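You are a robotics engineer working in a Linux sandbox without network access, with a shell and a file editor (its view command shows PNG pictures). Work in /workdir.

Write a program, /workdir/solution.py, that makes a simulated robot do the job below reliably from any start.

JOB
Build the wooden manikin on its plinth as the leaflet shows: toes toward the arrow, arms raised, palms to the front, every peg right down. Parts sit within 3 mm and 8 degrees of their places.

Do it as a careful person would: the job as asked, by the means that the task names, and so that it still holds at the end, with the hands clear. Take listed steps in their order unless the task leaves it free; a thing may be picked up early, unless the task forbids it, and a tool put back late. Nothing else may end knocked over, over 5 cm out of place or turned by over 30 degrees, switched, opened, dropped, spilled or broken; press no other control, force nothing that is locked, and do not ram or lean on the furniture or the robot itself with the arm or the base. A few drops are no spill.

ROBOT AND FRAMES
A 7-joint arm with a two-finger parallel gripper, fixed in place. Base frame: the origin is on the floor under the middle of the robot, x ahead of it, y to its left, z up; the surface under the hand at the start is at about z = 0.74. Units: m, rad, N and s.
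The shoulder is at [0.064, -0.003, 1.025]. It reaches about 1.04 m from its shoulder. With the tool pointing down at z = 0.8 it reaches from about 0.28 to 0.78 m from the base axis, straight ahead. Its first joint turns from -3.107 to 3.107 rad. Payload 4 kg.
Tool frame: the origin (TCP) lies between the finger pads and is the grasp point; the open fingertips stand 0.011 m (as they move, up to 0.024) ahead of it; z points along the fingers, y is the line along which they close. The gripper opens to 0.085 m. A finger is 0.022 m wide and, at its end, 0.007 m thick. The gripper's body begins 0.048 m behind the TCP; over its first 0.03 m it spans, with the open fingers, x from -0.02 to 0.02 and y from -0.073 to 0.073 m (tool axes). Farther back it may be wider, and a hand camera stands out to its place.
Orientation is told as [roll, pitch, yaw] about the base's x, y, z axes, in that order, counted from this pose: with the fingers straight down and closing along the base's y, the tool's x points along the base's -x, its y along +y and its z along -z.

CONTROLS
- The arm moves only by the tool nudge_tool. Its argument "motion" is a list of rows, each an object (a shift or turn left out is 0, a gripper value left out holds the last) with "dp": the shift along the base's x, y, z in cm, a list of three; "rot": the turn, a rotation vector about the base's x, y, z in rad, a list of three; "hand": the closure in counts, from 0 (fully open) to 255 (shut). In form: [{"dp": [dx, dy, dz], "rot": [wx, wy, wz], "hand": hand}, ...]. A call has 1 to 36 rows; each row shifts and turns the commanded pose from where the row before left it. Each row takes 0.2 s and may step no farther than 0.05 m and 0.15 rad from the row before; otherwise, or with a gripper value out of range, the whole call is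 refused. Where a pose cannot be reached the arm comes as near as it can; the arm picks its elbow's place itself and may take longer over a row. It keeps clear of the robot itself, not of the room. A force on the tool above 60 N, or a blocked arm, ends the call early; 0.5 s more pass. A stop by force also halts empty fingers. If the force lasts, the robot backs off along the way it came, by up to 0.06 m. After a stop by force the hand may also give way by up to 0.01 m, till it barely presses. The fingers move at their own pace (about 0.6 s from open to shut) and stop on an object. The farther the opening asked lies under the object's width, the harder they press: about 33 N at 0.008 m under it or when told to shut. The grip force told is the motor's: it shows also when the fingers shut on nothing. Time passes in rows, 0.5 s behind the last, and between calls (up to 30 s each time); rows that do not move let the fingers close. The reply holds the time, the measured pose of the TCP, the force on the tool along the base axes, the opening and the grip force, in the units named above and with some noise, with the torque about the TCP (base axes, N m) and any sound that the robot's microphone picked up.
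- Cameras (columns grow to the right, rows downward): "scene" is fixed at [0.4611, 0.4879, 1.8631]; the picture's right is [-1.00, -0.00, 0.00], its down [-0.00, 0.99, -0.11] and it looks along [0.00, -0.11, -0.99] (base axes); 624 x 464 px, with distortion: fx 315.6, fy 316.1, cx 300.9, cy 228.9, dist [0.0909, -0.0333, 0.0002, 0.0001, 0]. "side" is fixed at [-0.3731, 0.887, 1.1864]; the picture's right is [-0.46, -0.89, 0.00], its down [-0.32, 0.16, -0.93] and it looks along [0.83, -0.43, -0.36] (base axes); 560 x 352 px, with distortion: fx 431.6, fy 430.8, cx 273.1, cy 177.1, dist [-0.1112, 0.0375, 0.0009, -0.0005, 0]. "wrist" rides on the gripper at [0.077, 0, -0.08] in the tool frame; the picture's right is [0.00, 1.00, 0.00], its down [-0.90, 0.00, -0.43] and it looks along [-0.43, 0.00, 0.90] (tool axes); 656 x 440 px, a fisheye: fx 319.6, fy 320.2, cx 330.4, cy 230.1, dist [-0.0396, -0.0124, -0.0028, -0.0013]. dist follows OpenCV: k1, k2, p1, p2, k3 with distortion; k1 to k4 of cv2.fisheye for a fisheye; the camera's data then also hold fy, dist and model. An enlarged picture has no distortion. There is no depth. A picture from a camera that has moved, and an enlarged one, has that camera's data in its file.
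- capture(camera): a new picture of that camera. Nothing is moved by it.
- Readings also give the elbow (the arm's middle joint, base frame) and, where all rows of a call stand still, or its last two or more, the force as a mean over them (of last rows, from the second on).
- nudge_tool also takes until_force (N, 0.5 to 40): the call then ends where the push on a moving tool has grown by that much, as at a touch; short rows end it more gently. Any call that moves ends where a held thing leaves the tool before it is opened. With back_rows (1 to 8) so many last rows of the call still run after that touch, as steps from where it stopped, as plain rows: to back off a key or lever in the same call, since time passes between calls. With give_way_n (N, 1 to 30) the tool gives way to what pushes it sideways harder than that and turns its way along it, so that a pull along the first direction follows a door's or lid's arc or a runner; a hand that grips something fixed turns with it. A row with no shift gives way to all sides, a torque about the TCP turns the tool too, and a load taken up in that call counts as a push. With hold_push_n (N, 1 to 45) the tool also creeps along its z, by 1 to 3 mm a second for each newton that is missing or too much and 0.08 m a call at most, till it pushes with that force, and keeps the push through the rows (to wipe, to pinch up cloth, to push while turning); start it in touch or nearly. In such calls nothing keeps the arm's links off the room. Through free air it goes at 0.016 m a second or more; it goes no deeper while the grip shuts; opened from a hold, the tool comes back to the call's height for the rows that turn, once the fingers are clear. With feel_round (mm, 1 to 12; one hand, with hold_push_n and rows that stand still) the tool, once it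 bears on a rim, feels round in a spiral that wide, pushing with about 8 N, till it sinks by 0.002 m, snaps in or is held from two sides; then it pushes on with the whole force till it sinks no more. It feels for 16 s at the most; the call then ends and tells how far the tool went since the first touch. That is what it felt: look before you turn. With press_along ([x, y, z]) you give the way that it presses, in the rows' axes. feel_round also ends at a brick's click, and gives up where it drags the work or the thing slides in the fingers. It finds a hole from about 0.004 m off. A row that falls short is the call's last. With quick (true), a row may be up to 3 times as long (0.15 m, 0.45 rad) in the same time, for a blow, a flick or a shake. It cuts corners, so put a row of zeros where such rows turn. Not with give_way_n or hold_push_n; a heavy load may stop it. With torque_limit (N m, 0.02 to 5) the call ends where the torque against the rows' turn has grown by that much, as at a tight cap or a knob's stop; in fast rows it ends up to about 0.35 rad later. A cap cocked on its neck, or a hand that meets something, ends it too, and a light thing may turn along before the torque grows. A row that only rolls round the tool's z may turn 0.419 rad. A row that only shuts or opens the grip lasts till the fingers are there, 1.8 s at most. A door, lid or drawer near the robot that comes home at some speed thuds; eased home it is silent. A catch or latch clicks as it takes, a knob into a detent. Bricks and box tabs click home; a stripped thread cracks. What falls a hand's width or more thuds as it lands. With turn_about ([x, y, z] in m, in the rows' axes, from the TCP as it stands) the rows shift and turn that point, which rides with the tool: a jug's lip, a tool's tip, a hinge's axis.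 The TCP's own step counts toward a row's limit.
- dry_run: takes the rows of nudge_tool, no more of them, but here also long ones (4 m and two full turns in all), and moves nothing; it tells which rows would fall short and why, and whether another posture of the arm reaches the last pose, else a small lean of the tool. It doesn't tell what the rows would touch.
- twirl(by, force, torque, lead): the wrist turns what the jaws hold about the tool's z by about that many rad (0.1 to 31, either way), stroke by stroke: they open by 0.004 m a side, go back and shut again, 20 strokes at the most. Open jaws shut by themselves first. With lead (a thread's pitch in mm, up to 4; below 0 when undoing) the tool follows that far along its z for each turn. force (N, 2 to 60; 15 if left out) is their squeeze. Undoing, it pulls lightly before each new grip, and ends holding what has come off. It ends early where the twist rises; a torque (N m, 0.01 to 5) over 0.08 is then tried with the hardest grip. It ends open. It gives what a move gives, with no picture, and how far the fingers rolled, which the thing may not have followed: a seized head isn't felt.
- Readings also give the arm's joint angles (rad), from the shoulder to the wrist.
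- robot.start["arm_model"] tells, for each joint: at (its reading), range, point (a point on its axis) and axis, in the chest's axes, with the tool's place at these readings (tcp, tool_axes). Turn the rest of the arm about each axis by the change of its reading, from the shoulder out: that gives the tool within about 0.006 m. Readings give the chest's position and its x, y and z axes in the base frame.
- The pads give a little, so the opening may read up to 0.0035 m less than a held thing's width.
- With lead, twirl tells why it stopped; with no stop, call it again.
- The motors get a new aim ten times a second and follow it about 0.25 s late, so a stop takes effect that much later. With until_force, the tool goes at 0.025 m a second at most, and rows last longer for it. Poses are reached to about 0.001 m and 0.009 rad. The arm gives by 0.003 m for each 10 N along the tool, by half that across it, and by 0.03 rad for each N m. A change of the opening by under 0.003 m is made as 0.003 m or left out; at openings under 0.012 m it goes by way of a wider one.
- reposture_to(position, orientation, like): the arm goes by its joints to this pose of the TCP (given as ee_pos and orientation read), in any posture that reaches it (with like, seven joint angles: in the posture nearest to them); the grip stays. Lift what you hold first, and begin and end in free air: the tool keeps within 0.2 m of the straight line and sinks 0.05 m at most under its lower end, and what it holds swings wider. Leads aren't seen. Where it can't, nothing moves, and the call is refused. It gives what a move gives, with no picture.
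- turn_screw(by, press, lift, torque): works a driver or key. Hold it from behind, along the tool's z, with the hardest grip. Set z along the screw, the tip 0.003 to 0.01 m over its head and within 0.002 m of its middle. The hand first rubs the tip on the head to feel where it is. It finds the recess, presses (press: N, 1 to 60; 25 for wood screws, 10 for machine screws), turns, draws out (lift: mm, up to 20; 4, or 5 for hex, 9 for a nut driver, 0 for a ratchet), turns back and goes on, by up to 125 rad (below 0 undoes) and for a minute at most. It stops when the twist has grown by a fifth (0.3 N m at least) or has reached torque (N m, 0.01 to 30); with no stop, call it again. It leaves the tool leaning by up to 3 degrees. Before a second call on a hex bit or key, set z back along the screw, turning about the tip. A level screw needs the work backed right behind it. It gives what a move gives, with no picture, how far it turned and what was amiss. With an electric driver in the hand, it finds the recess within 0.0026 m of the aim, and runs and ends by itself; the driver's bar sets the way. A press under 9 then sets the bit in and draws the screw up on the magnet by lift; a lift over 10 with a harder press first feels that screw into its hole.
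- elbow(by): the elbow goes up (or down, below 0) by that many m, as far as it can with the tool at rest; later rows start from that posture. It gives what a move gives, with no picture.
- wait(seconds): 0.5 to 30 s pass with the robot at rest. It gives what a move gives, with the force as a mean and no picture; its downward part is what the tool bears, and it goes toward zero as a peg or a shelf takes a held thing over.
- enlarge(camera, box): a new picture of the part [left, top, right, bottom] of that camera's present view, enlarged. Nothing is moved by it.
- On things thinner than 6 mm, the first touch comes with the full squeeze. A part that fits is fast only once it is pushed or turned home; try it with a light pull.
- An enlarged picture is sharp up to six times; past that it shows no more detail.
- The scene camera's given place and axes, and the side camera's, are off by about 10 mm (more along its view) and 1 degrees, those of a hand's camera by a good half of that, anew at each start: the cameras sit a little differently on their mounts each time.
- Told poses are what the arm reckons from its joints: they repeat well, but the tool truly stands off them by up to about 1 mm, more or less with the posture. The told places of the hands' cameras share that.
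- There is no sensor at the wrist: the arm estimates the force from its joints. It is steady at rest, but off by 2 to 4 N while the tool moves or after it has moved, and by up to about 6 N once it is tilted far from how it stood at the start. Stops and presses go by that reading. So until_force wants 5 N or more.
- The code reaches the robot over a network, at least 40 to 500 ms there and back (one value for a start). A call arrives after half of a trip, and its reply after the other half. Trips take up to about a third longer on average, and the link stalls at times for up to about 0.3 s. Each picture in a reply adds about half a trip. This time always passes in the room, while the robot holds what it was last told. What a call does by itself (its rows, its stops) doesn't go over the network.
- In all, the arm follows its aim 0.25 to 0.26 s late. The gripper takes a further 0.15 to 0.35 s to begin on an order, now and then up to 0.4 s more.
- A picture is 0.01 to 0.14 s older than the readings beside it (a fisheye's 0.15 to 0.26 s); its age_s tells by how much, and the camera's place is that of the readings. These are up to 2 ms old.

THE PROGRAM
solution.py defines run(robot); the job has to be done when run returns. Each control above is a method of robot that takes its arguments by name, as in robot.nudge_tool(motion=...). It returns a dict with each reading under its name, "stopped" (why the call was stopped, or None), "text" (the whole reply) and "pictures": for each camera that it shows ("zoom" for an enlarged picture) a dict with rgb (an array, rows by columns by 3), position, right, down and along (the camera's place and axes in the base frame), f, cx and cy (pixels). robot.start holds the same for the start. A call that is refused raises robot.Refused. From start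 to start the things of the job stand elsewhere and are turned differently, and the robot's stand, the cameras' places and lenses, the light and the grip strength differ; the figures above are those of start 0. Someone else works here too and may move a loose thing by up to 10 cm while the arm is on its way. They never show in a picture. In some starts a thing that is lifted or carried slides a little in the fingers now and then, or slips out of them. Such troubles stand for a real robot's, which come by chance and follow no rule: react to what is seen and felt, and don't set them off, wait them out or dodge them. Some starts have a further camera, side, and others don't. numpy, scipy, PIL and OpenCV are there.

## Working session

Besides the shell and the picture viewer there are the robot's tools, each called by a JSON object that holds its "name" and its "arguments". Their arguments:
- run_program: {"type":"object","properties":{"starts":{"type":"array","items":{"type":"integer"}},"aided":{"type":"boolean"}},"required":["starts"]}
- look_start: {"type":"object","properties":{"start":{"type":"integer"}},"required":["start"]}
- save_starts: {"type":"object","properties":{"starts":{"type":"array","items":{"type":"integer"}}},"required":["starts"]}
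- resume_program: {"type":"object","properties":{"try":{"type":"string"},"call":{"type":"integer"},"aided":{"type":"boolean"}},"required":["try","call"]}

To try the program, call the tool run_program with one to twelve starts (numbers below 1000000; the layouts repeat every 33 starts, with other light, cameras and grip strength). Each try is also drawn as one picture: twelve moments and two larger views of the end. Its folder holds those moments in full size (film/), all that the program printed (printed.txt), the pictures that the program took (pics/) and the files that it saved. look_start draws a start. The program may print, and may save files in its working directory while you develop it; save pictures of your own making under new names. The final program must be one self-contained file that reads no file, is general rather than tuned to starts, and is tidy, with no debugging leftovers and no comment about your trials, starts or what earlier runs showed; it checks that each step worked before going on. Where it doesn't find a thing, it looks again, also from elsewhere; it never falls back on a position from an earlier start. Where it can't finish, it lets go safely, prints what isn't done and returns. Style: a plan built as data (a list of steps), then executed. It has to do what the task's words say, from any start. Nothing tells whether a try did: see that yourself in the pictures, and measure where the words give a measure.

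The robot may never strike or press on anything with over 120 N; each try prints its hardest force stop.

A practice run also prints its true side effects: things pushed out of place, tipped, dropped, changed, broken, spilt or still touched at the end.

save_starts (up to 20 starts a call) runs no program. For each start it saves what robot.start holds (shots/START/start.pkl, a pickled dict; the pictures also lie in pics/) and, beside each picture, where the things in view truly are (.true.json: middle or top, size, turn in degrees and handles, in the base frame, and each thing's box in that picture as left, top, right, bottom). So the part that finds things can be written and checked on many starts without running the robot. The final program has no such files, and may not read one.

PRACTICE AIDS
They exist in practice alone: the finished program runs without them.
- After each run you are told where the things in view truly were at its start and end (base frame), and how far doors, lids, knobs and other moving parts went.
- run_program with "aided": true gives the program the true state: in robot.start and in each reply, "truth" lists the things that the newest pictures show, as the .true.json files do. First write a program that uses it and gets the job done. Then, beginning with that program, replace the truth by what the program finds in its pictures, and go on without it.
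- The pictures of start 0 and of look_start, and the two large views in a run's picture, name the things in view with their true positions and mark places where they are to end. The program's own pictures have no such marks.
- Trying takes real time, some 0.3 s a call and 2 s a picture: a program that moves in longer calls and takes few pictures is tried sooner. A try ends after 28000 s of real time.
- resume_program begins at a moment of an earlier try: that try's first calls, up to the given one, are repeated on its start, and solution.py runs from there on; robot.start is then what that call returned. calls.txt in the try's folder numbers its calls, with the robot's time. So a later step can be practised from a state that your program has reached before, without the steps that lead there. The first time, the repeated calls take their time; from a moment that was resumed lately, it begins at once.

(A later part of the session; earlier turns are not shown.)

{"name": "run_program", "arguments": {"starts": [165,166,171,177,179,180,182,189,195,197]}}

```text
start 165: the program ran to its end; ended at 1602 s after 935 calls; force stops 0; side effects: none; picture: runs/026_start165/film.png
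truly, at the start (base frame, m): weighted plinth middle [0.457, 0.452, 0.75], turned -40.0 degrees; manikin hips middle [0.242, 0.835, 0.772], turned 136.0 degrees; manikin chest middle [0.619, 0.538, 0.775], turned 175.0 degrees; manikin head middle [0.419, 0.315, 0.771], turned -123.0 degrees; manikin foot middle [0.228, 0.432, 0.754], turned -166.0 degrees; manikin shin middle [0.235, 0.683, 0.784], turned -49.0 degrees; manikin thigh middle [0.204, 0.642, 0.752], turned 27.0 degrees; manikin upper arm middle [0.572, 0.305, 0.766], turned 135.0 degrees; manikin forearm middle [0.585, 0.429, 0.769], turned 122.0 degrees; manikin hand middle [0.556, 0.104, 0.764], turned -5.0 degrees; manikin foot middle [0.386, 0.534, 0.754], turned 27.0 degrees; manikin shin middle [0.274, 0.637, 0.784], turned -49.0 degrees; manikin thigh middle [0.322, 0.415, 0.752], turned 36.0 degrees; manikin upper arm middle [0.779, 0.181, 0.747], turned 103.0 degrees; manikin forearm middle [0.596, 0.208, 0.769], turned 89.0 degrees; manikin hand middle [0.368, 0.267, 0.764], turned 165.0 degrees
truly, at the end (base frame, m): weighted plinth middle [0.457, 0.452, 0.75], turned -40.0 degrees; manikin hips middle [0.462, 0.458, 0.934], turned 141.0 degrees; manikin chest middle [0.462, 0.458, 0.987], turned 141.0 degrees; manikin head middle [0.462, 0.458, 1.041], turned -39.0 degrees; manikin foot middle [0.439, 0.457, 0.767], turned -40.0 degrees; manikin shin middle [0.475, 0.447, 0.812], turned -39.0 degrees; manikin thigh middle [0.449, 0.468, 0.877], turned 51.0 degrees; manikin upper arm middle [0.509, 0.419, 1.02], turned -39.0 degrees; manikin forearm middle [0.393, 0.513, 1.057], turned 51.0 degrees; manikin hand middle [0.392, 0.514, 1.098], turned -39.0 degrees; manikin foot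 middle [0.466, 0.436, 0.767], turned -40.0 degrees; manikin shin middle [0.449, 0.468, 0.812], turned -130.0 degrees; manikin thigh middle [0.475, 0.447, 0.877], turned 51.0 degrees; manikin upper arm middle [0.415, 0.496, 1.02], turned 141.0 degrees; manikin forearm middle [0.53, 0.401, 1.057], turned 50.0 degrees; manikin hand middle [0.531, 0.4, 1.098], turned -40.0 degrees
The manikin is built.

start 166: the program ran to its end; ended at 1858 s after 1019 calls; force stops 0; side effects: none; picture: runs/026_start166/film.png
truly, at the start (base frame, m): weighted plinth middle [0.396, 0.336, 0.75], turned -37.0 degrees; manikin hips middle [0.322, 0.447, 0.77], turned -110.0 degrees; manikin chest middle [0.646, 0.326, 0.766], turned -127.0 degrees; manikin head middle [0.338, 0.215, 0.771], turned -128.0 degrees; manikin foot middle [0.212, 0.753, 0.754], turned 35.0 degrees; manikin shin middle [0.076, 0.529, 0.784], turned -53.0 degrees; manikin thigh middle [0.046, 0.646, 0.752], turned 159.0 degrees; manikin upper arm middle [0.519, 0.199, 0.766], turned 141.0 degrees; manikin forearm middle [0.241, 0.332, 0.769], turned -123.0 degrees; manikin hand middle [0.36, 0.133, 0.764], turned 92.0 degrees; manikin foot middle [0.059, 0.712, 0.754], turned -83.0 degrees; manikin shin middle [0.113, 0.481, 0.784], turned -53.0 degrees; manikin thigh middle [0.471, 0.448, 0.752], turned 21.0 degrees; manikin upper arm middle [0.628, 0.11, 0.766], turned -39.0 degrees; manikin forearm middle [0.708, 0.406, 0.769], turned 3.0 degrees; manikin hand middle [0.548, 0.391, 0.764], turned 96.0 degrees
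truly, at the end (base frame, m): weighted plinth middle [0.396, 0.336, 0.75], turned -37.0 degrees; manikin hips middle [0.401, 0.342, 0.934], turned -37.0 degrees; manikin chest middle [0.401, 0.342, 0.987], turned 143.0 degrees; manikin head middle [0.401, 0.342, 1.041], turned 53.0 degrees; manikin foot middle [0.378, 0.341, 0.767], turned -37.0 degrees; manikin shin middle [0.414, 0.332, 0.812], turned -37.0 degrees; manikin thigh middle [0.414, 0.332, 0.877], turned 54.0 degrees; manikin upper arm middle [0.352, 0.378, 1.02], turned 143.0 degrees; manikin forearm middle [0.472, 0.289, 1.057], turned -37.0 degrees; manikin hand middle [0.473, 0.288, 1.098], turned 143.0 degrees; manikin foot middle [0.406, 0.32, 0.767], turned -37.0 degrees; manikin shin middle [0.387, 0.352, 0.812], turned -127.0 degrees; manikin thigh middle [0.387, 0.352, 0.877], turned 143.0 degrees; manikin upper arm middle [0.449, 0.306, 1.02], turned -37.0 degrees; manikin forearm middle [0.33, 0.394, 1.057], turned 143.0 degrees; manikin hand middle [0.329, 0.395, 1.098], turned 143.0 degrees
Trouble: the thigh slipped out of the fingers
Trouble: the forearm is not where it was
The manikin is built.

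start 171: the program ran to its end; ended at 1881 s after 1052 calls; force stops 0; side effects: none; picture: runs/026_start171/film.png
truly, at the start (base frame, m): weighted plinth middle [0.456, 0.452, 0.75], turned -49.0 degrees; manikin hips middle [0.252, 0.674, 0.77], turned -130.0 degrees; manikin chest middle [0.726, 0.39, 0.775], turned -52.0 degrees; manikin head middle [0.49, 0.312, 0.771], turned 13.0 degrees; manikin foot middle [0.396, 0.544, 0.754], turned -26.0 degrees; manikin shin middle [0.11, 0.564, 0.784], turned -44.0 degrees; manikin thigh middle [0.369, 0.408, 0.751], turned -40.0 degrees; manikin upper arm middle [0.497, 0.224, 0.766], turned 134.0 degrees; manikin forearm middle [0.583, 0.469, 0.769], turned 124.0 degrees; manikin hand middle [0.451, 0.059, 0.764], turned 155.0 degrees; manikin foot middle [0.296, 0.596, 0.749], turned -39.0 degrees; manikin shin middle [0.153, 0.522, 0.784], turned -44.0 degrees; manikin thigh middle [0.186, 0.401, 0.752], turned -104.0 degrees; manikin upper arm middle [0.659, 0.041, 0.747], turned 168.0 degrees; manikin forearm middle [0.728, 0.258, 0.769], turned 49.0 degrees; manikin hand middle [0.246, 0.327, 0.764], turned -85.0 degrees
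truly, at the end (base frame, m): weighted plinth middle [0.456, 0.452, 0.75], turned -49.0 degrees; manikin hips middle [0.462, 0.457, 0.934], turned -49.0 degrees; manikin chest middle [0.462, 0.457, 0.987], turned -49.0 degrees; manikin head middle [0.462, 0.457, 1.041], turned 131.0 degrees; manikin foot middle [0.44, 0.46, 0.767], turned -49.0 degrees; manikin shin middle [0.451, 0.47, 0.812], turned -139.0 degrees; manikin thigh middle [0.473, 0.445, 0.877], turned -139.0 degrees; manikin upper arm middle [0.502, 0.412, 1.02], turned -49.0 degrees; manikin forearm middle [0.403, 0.523, 1.057], turned 42.0 degrees; manikin hand middle [0.403, 0.524, 1.098], turned 132.0 degrees; manikin foot middle [0.462, 0.435, 0.767], turned -49.0 degrees; manikin shin middle [0.473, 0.445, 0.812], turned -49.0 degrees; manikin thigh middle [0.451, 0.47, 0.877], turned -139.0 degrees; manikin upper arm middle [0.422, 0.503, 1.02], turned 132.0 degrees; manikin forearm middle [0.52, 0.391, 1.057], turned 42.0 degrees; manikin hand middle [0.521, 0.389, 1.098], turned -48.0 degrees
Trouble: the hand is not where it was
The manikin is built.

start 177: the program ran to its end; ended at 1777 s after 993 calls; force stops 0; side effects: none; picture: runs/026_start177/film.png
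truly, at the start (base frame, m): weighted plinth middle [0.252, 0.377, 0.75], turned 81.0 degrees; manikin hips middle [0.362, 0.632, 0.77], turned -13.0 degrees; manikin chest middle [0.615, 0.365, 0.775], turned -123.0 degrees; manikin head middle [0.362, 0.459, 0.771], turned -48.0 degrees; manikin foot middle [0.153, 0.825, 0.754], turned -142.0 degrees; manikin shin middle [0.1, 0.582, 0.784], turned -48.0 degrees; manikin thigh middle [0.001, 0.687, 0.752], turned 87.0 degrees; manikin upper arm middle [0.466, 0.269, 0.766], turned 135.0 degrees; manikin forearm middle [0.493, 0.496, 0.769], turned 80.0 degrees; manikin hand middle [0.682, 0.276, 0.764], turned -31.0 degrees; manikin foot middle [0.179, 0.713, 0.749], turned -93.0 degrees; manikin shin middle [0.14, 0.537, 0.784], turned -48.0 degrees; manikin thigh middle [0.022, 0.558, 0.751], turned 100.0 degrees; manikin upper arm middle [0.566, 0.17, 0.766], turned -45.0 degrees; manikin forearm middle [0.517, 0.446, 0.769], turned 159.0 degrees; manikin hand middle [0.482, 0.129, 0.764], turned -69.0 degrees
truly, at the end (base frame, m): weighted plinth middle [0.252, 0.377, 0.75], turned 81.0 degrees; manikin hips middle [0.245, 0.378, 0.934], turned 81.0 degrees; manikin chest middle [0.245, 0.378, 0.987], turned -99.0 degrees; manikin head middle [0.245, 0.378, 1.041], turned 81.0 degrees; manikin foot middle [0.262, 0.392, 0.767], turned 81.0 degrees; manikin shin middle [0.242, 0.361, 0.812], turned 81.0 degrees; manikin thigh middle [0.242, 0.361, 0.877], turned -99.0 degrees; manikin upper arm middle [0.254, 0.438, 1.02], turned 81.0 degrees; manikin forearm middle [0.259, 0.465, 1.057], turned -99.0 degrees; manikin hand middle [0.23, 0.289, 1.098], turned 81.0 degrees; manikin foot middle [0.256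, 0.359, 0.767], turned 81.0 degrees; manikin shin middle [0.247, 0.394, 0.812], turned 81.0 degrees; manikin thigh middle [0.247, 0.395, 0.877], turned -99.0 degrees; manikin upper arm middle [0.235, 0.318, 1.02], turned -99.0 degrees; manikin forearm middle [0.23, 0.29, 1.057], turned 171.0 degrees; manikin hand middle [0.259, 0.466, 1.098], turned -99.0 degrees
Trouble: the thigh is not where it was
The manikin is built.

start 179: the program ran to its end; ended at 1821 s after 1021 calls; force stops 0; side effects: none; picture: runs/026_start179/film.png
truly, at the start (base frame, m): weighted plinth middle [0.514, 0.404, 0.75], turned -121.0 degrees; manikin hips middle [0.202, 0.554, 0.77], turned 142.0 degrees; manikin chest middle [0.88, 0.141, 0.756], turned -140.0 degrees; manikin head middle [0.637, 0.129, 0.771], turned 114.0 degrees; manikin foot middle [0.291, 0.532, 0.754], turned -97.0 degrees; manikin shin middle [0.326, 0.658, 0.784], turned -43.0 degrees; manikin thigh middle [0.449, 0.484, 0.752], turned -9.0 degrees; manikin upper arm middle [0.599, 0.333, 0.754], turned -136.0 degrees; manikin forearm middle [0.501, 0.135, 0.769], turned 86.0 degrees; manikin hand middle [0.398, 0.428, 0.764], turned 56.0 degrees; manikin foot middle [0.173, 0.637, 0.754], turned -50.0 degrees; manikin shin middle [0.37, 0.617, 0.784], turned -43.0 degrees; manikin thigh middle [0.355, 0.369, 0.752], turned 71.0 degrees; manikin upper arm middle [0.737, 0.168, 0.766], turned -55.0 degrees; manikin forearm middle [0.624, 0.515, 0.769], turned 61.0 degrees; manikin hand middle [0.591, 0.082, 0.764], turned 1.0 degrees
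truly, at the end (base frame, m): weighted plinth middle [0.514, 0.404, 0.75], turned -121.0 degrees; manikin hips middle [0.521, 0.401, 0.934], turned 59.0 degrees; manikin chest middle [0.521, 0.401, 0.987], turned -121.0 degrees; manikin head middle [0.521, 0.401, 1.041], turned 149.0 degrees; manikin foot middle [0.499, 0.393, 0.767], turned -121.0 degrees; manikin shin middle [0.512, 0.386, 0.812], turned -31.0 degrees; manikin thigh middle [0.529, 0.415, 0.877], turned 59.0 degrees; manikin upper arm middle [0.552, 0.452, 1.02], turned 59.0 degrees; manikin forearm middle [0.474, 0.325, 1.057], turned 149.0 degrees; manikin hand middle [0.474, 0.324, 1.098], turned 59.0 degrees; manikin foot middle [0.517, 0.423, 0.767], turned -121.0 degrees; manikin shin middle [0.529, 0.415, 0.812], turned -31.0 degrees; manikin thigh middle [0.512, 0.386, 0.877], turned 148.0 degrees; manikin upper arm middle [0.489, 0.349, 1.02], turned -121.0 degrees; manikin forearm middle [0.567, 0.476, 1.057], turned 59.0 degrees; manikin hand middle [0.567, 0.477, 1.098], turned -121.0 degrees
The manikin is built.

start 180: the program ran to its end; ended at 2993 s after 1332 calls; force stops 0; side effects: none; picture: runs/026_start180/film.png
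truly, at the start (base frame, m): weighted plinth middle [0.445, 0.388, 0.75], turned -35.0 degrees; manikin hips middle [0.318, 0.702, 0.77], turned -38.0 degrees; manikin chest middle [0.812, 0.121, 0.756], turned -147.0 degrees; manikin head middle [0.535, 0.319, 0.771], turned 50.0 degrees; manikin foot middle [0.331, 0.277, 0.754], turned -116.0 degrees; manikin shin middle [0.233, 0.573, 0.784], turned -45.0 degrees; manikin thigh middle [0.38, 0.484, 0.752], turned -50.0 degrees; manikin upper arm middle [0.572, 0.234, 0.766], turned 135.0 degrees; manikin forearm middle [0.434, 0.196, 0.769], turned -78.0 degrees; manikin hand middle [0.642, 0.393, 0.764], turned 11.0 degrees; manikin foot middle [0.516, 0.541, 0.754], turned -152.0 degrees; manikin shin middle [0.276, 0.53, 0.784], turned -45.0 degrees; manikin thigh middle [0.216, 0.74, 0.752], turned 169.0 degrees; manikin upper arm middle [0.672, 0.134, 0.766], turned -45.0 degrees; manikin forearm middle [0.602, 0.06, 0.769], turned -137.0 degrees; manikin hand middle [0.492, 0.486, 0.764], turned 143.0 degrees
truly, at the end (base frame, m): weighted plinth middle [0.445, 0.388, 0.75], turned -35.0 degrees; manikin hips middle [0.45, 0.395, 0.934], turned -36.0 degrees; manikin chest middle [0.45, 0.395, 0.987], turned -36.0 degrees; manikin head middle [0.449, 0.395, 1.041], turned -126.0 degrees; manikin foot middle [0.427, 0.393, 0.767], turned -35.0 degrees; manikin shin middle [0.463, 0.385, 0.812], turned -125.0 degrees; manikin thigh middle [0.463, 0.385, 0.877], turned -126.0 degrees; manikin upper arm middle [0.499, 0.359, 1.021], turned -36.0 degrees; manikin forearm middle [0.521, 0.342, 1.057], turned 144.0 degrees; manikin hand middle [0.377, 0.447, 1.098], turned -35.0 degrees; manikin foot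 middle [0.455, 0.373, 0.767], turned -35.0 degrees; manikin shin middle [0.436, 0.405, 0.812], turned -35.0 degrees; manikin thigh middle [0.436, 0.405, 0.877], turned 55.0 degrees; manikin upper arm middle [0.4, 0.43, 1.02], turned 144.0 degrees; manikin forearm middle [0.378, 0.446, 1.057], turned 145.0 degrees; manikin hand middle [0.522, 0.341, 1.098], turned 144.0 degrees
Trouble: the thigh is not where it was
Trouble: the left hand is not in its place
Trouble: the left forearm is not in its place
The manikin is built.

start 182: the program ran to its end; ended at 1853 s after 1087 calls; force stops 0; side effects: none; picture: runs/026_start182/film.png
truly, at the start (base frame, m): weighted plinth middle [0.458, 0.393, 0.75], turned -41.0 degrees; manikin hips middle [0.245, 0.803, 0.757], turned 13.0 degrees; manikin chest middle [0.843, 0.306, 0.775], turned 51.0 degrees; manikin head middle [0.616, 0.041, 0.771], turned -76.0 degrees; manikin foot middle [0.414, 0.513, 0.754], turned 131.0 degrees; manikin shin middle [0.252, 0.599, 0.784], turned -36.0 degrees; manikin thigh middle [0.216, 0.547, 0.755], turned 7.0 degrees; manikin upper arm middle [0.572, 0.234, 0.766], turned 135.0 degrees; manikin forearm middle [0.437, 0.092, 0.769], turned -20.0 degrees; manikin hand middle [0.422, 0.311, 0.764], turned 108.0 degrees; manikin foot middle [0.296, 0.376, 0.754], turned -129.0 degrees; manikin shin middle [0.3, 0.563, 0.784], turned -36.0 degrees; manikin thigh middle [0.263, 0.417, 0.752], turned -179.0 degrees; manikin upper arm middle [0.767, 0.055, 0.747], turned -5.0 degrees; manikin forearm middle [0.74, 0.265, 0.769], turned 78.0 degrees; manikin hand middle [0.373, 0.259, 0.764], turned 22.0 degrees
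truly, at the end (base frame, m): weighted plinth middle [0.458, 0.393, 0.75], turned -41.0 degrees; manikin hips middle [0.463, 0.399, 0.934], turned 139.0 degrees; manikin chest middle [0.463, 0.399, 0.987], turned -41.0 degrees; manikin head middle [0.463, 0.399, 1.041], turned 49.0 degrees; manikin foot middle [0.466, 0.376, 0.767], turned -41.0 degrees; manikin shin middle [0.475, 0.387, 0.812], turned 140.0 degrees; manikin thigh middle [0.45, 0.41, 0.877], turned -131.0 degrees; manikin upper arm middle [0.417, 0.438, 1.02], turned 139.0 degrees; manikin forearm middle [0.53, 0.341, 1.057], turned 139.0 degrees; manikin hand middle [0.395, 0.457, 1.098], turned 139.0 degrees; manikin foot middle [0.44, 0.399, 0.767], turned -41.0 degrees; manikin shin middle [0.45, 0.41, 0.812], turned 140.0 degrees; manikin thigh middle [0.475, 0.387, 0.877], turned 139.0 degrees; manikin upper arm middle [0.509, 0.359, 1.02], turned -41.0 degrees; manikin forearm middle [0.396, 0.457, 1.057], turned 49.0 degrees; manikin hand middle [0.531, 0.34, 1.098], turned 139.0 degrees
Trouble: the thigh slipped out of the fingers
Trouble: the hips slipped out of the fingers
The manikin is built.

start 189: the program ran to its end; ended at 1954 s after 1163 calls; force stops 0; side effects: none; picture: runs/026_start189/film.png
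truly, at the start (base frame, m): weighted plinth middle [0.343, 0.377, 0.75], turned -45.0 degrees; manikin hips middle [0.268, 0.689, 0.77], turned -127.0 degrees; manikin chest middle [0.738, 0.247, 0.775], turned -130.0 degrees; manikin head middle [0.409, 0.443, 0.771], turned 9.0 degrees; manikin foot middle [0.368, 0.523, 0.754], turned 21.0 degrees; manikin shin middle [0.138, 0.582, 0.784], turned -44.0 degrees; manikin thigh middle [0.235, 0.332, 0.752], turned 24.0 degrees; manikin upper arm middle [0.513, 0.366, 0.766], turned 142.0 degrees; manikin forearm middle [0.588, 0.161, 0.769], turned -43.0 degrees; manikin hand middle [0.544, 0.192, 0.746], turned 104.0 degrees; manikin foot middle [0.124, 0.403, 0.754], turned -155.0 degrees; manikin shin middle [0.182, 0.54, 0.784], turned -44.0 degrees; manikin thigh middle [0.343, 0.631, 0.752], turned -57.0 degrees; manikin upper arm middle [0.624, 0.279, 0.766], turned -38.0 degrees; manikin forearm middle [0.4, 0.263, 0.769], turned -163.0 degrees; manikin hand middle [0.279, 0.265, 0.764], turned -41.0 degrees
truly, at the end (base frame, m): weighted plinth middle [0.343, 0.377, 0.75], turned -45.0 degrees; manikin hips middle [0.348, 0.383, 0.934], turned -45.0 degrees; manikin chest middle [0.348, 0.383, 0.987], turned -45.0 degrees; manikin head middle [0.348, 0.383, 1.041], turned 45.0 degrees; manikin foot middle [0.326, 0.385, 0.767], turned -45.0 degrees; manikin shin middle [0.36, 0.371, 0.812], turned -135.0 degrees; manikin thigh middle [0.336, 0.395, 0.877], turned -135.0 degrees; manikin upper arm middle [0.305, 0.426, 1.02], turned 135.0 degrees; manikin forearm middle [0.41, 0.32, 1.057], turned 135.0 degrees; manikin hand middle [0.285, 0.446, 1.098], turned 135.0 degrees; manikin foot middle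 [0.35, 0.36, 0.767], turned -45.0 degrees; manikin shin middle [0.336, 0.395, 0.812], turned 135.0 degrees; manikin thigh middle [0.36, 0.371, 0.877], turned -135.0 degrees; manikin upper arm middle [0.391, 0.34, 1.02], turned -45.0 degrees; manikin forearm middle [0.286, 0.445, 1.057], turned 135.0 degrees; manikin hand middle [0.411, 0.319, 1.098], turned -45.0 degrees
Trouble: the upper arm slipped out of the fingers
The manikin is built.

start 195: the program ran to its end; ended at 4213 s after 1863 calls; force stops 0; side effects: none; picture: runs/026_start195/film.png
truly, at the start (base frame, m): weighted plinth middle [0.725, -0.016, 0.75], turned 4.0 degrees; manikin hips middle [0.715, -0.412, 0.77], turned 158.0 degrees; manikin chest middle [0.605, 0.195, 0.781], turned 90.0 degrees; manikin head middle [0.489, 0.421, 0.771], turned 99.0 degrees; manikin foot middle [0.702, -0.1, 0.749], turned -44.0 degrees; manikin shin middle [0.68, -0.29, 0.784], turned 90.0 degrees; manikin thigh middle [0.502, -0.069, 0.752], turned 80.0 degrees; manikin upper arm middle [0.68, 0.19, 0.766], turned -90.0 degrees; manikin forearm middle [0.48, 0.197, 0.769], turned 29.0 degrees; manikin hand middle [0.53, 0.097, 0.764], turned -50.0 degrees; manikin foot middle [0.58, -0.071, 0.754], turned -135.0 degrees; manikin shin middle [0.68, -0.23, 0.784], turned 90.0 degrees; manikin thigh middle [0.528, -0.366, 0.752], turned 155.0 degrees; manikin upper arm middle [0.68, 0.331, 0.766], turned 90.0 degrees; manikin forearm middle [0.752, 0.233, 0.748], turned 93.0 degrees; manikin hand middle [0.858, 0.175, 0.746], turned 156.0 degrees
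truly, at the end (base frame, m): weighted plinth middle [0.725, -0.016, 0.75], turned 4.0 degrees; manikin hips middle [0.715, -0.412, 0.77], turned 158.0 degrees; manikin chest middle [0.605, 0.195, 0.781], turned 90.0 degrees; manikin head middle [0.489, 0.421, 0.771], turned 99.0 degrees; manikin foot middle [0.709, -0.024, 0.767], turned 4.0 degrees; manikin shin middle [0.742, -0.007, 0.812], turned 95.0 degrees; manikin thigh middle [0.743, -0.007, 0.877], turned 5.0 degrees; manikin upper arm middle [0.68, 0.19, 0.766], turned -90.0 degrees; manikin forearm middle [0.48, 0.197, 0.769], turned 29.0 degrees; manikin hand middle [0.53, 0.097, 0.764], turned -50.0 degrees; manikin foot middle [0.743, -0.021, 0.767], turned 5.0 degrees; manikin shin middle [0.708, -0.009, 0.812], turned -176.0 degrees; manikin thigh middle [0.72, -0.005, 0.877], turned 98.0 degrees; manikin upper arm middle [0.68, 0.331, 0.766], turned 90.0 degrees; manikin forearm middle [0.752, 0.233, 0.748], turned 93.0 degrees; manikin hand middle [0.858, 0.175, 0.746], turned 156.0 degrees
Trouble: the thigh slipped out of the fingers
Trouble: the right thigh is not in its place
Trouble: the right thigh is not to be found
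Trouble: the right thigh is not to be found
Given up: the time is up
Not done: right thigh, hips, chest, head, right upper arm, left upper arm, right forearm, left forearm, right hand, left hand, the last check

start 197: the program ran to its end; ended at 2478 s after 1325 calls; force stops 0; side effects: none; picture: runs/026_start197/film.png
truly, at the start (base frame, m): weighted plinth middle [0.566, -0.135, 0.75], turned -104.0 degrees; manikin hips middle [0.364, 0.062, 0.757], turned -91.0 degrees; manikin chest middle [0.638, -0.51, 0.775], turned -95.0 degrees; manikin head middle [0.343, -0.465, 0.771], turned 173.0 degrees; manikin foot middle [0.493, 0.296, 0.754], turned 30.0 degrees; manikin shin middle [0.472, 0.125, 0.784], turned -90.0 degrees; manikin thigh middle [0.346, -0.034, 0.752], turned -86.0 degrees; manikin upper arm middle [0.469, -0.329, 0.766], turned 90.0 degrees; manikin forearm middle [0.438, -0.115, 0.769], turned -74.0 degrees; manikin hand middle [0.367, -0.128, 0.764], turned 124.0 degrees; manikin foot middle [0.657, 0.156, 0.754], turned 92.0 degrees; manikin shin middle [0.473, 0.065, 0.784], turned -90.0 degrees; manikin thigh middle [0.402, 0.232, 0.752], turned -71.0 degrees; manikin upper arm middle [0.469, -0.47, 0.766], turned -90.0 degrees; manikin forearm middle [0.49, -0.585, 0.769], turned 5.0 degrees; manikin hand middle [0.426, -0.075, 0.764], turned -63.0 degrees
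truly, at the end (base frame, m): weighted plinth middle [0.566, -0.135, 0.75], turned -104.0 degrees; manikin hips middle [0.574, -0.137, 0.934], turned 77.0 degrees; manikin chest middle [0.573, -0.137, 0.987], turned 77.0 degrees; manikin head middle [0.573, -0.137, 1.041], turned 167.0 degrees; manikin foot middle [0.564, -0.117, 0.767], turned -104.0 degrees; manikin shin middle [0.57, -0.153, 0.812], turned 167.0 degrees; manikin thigh middle [0.57, -0.153, 0.877], turned -13.0 degrees; manikin upper arm middle [0.587, -0.078, 1.02], turned 77.0 degrees; manikin forearm middle [0.593, -0.051, 1.057], turned 167.0 degrees; manikin hand middle [0.593, -0.049, 1.098], turned 77.0 degrees; manikin foot middle [0.555, -0.15, 0.767], turned -104.0 degrees; manikin shin middle [0.578, -0.12, 0.812], turned 166.0 degrees; manikin thigh middle [0.577, -0.12, 0.877], turned -13.0 degrees; manikin upper arm middle [0.56, -0.196, 1.02], turned -103.0 degrees; manikin forearm middle [0.554, -0.223, 1.057], turned 77.0 degrees; manikin hand middle [0.554, -0.224, 1.098], turned -102.0 degrees
Trouble: the shin slipped out of the fingers
Trouble: the thigh slipped out of the fingers
Trouble: the hips slipped out of the fingers
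Trouble: the hips slipped out of the fingers
Trouble: the upper arm slipped out of the fingers
Trouble: the arm was stopped on its way
Trouble: the upper arm slipped out of the fingers
The manikin is built.
```

```bash
cd /workdir; ls runs | grep 026; wc -l dev/src/*.py; cat tmp/lg.sh; grep -n "" runs/026_start195/printed.txt | cut -c1-200 | tail -30
```

```text
026_start165
026_start166
026_start171
026_start177
026_start179
026_start180
026_start182
026_start189
026_start195
026_start197
   141 dev/src/00_head.py
   214 dev/src/10_models.py
   395 dev/src/20_vision.py
   388 dev/src/30_arm.py
   415 dev/src/35_finding.py
   249 dev/src/40_plan.py
   484 dev/src/50_job.py
  2286 total
#!/bin/bash
# lg.sh RUN START FROM TO
awk -v a=$3 -v b=$4 '$1>=a && $1<=b' /workdir/runs/$1_start$2/log.txt | grep -v 'stopped: touch\| tray \|lead \| open \|leaflet' | awk '/ seek /{n++; if(n%3==0 && ENVIRON["SEEK"]) print; next}{print}' | sed 's/  */ /g; s/\[ /[/g' | cut -c1-120
1:Trouble: the thigh slipped out of the fingers
2:Trouble: the right thigh is not in its place
3:Trouble: the right thigh is not to be found
4:Trouble: the right thigh is not to be found
5:Given up: the time is up
6:Not done: right thigh, hips, chest, head, right upper arm, left upper arm, right forearm, left forearm, right hand, left hand, the last check
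```

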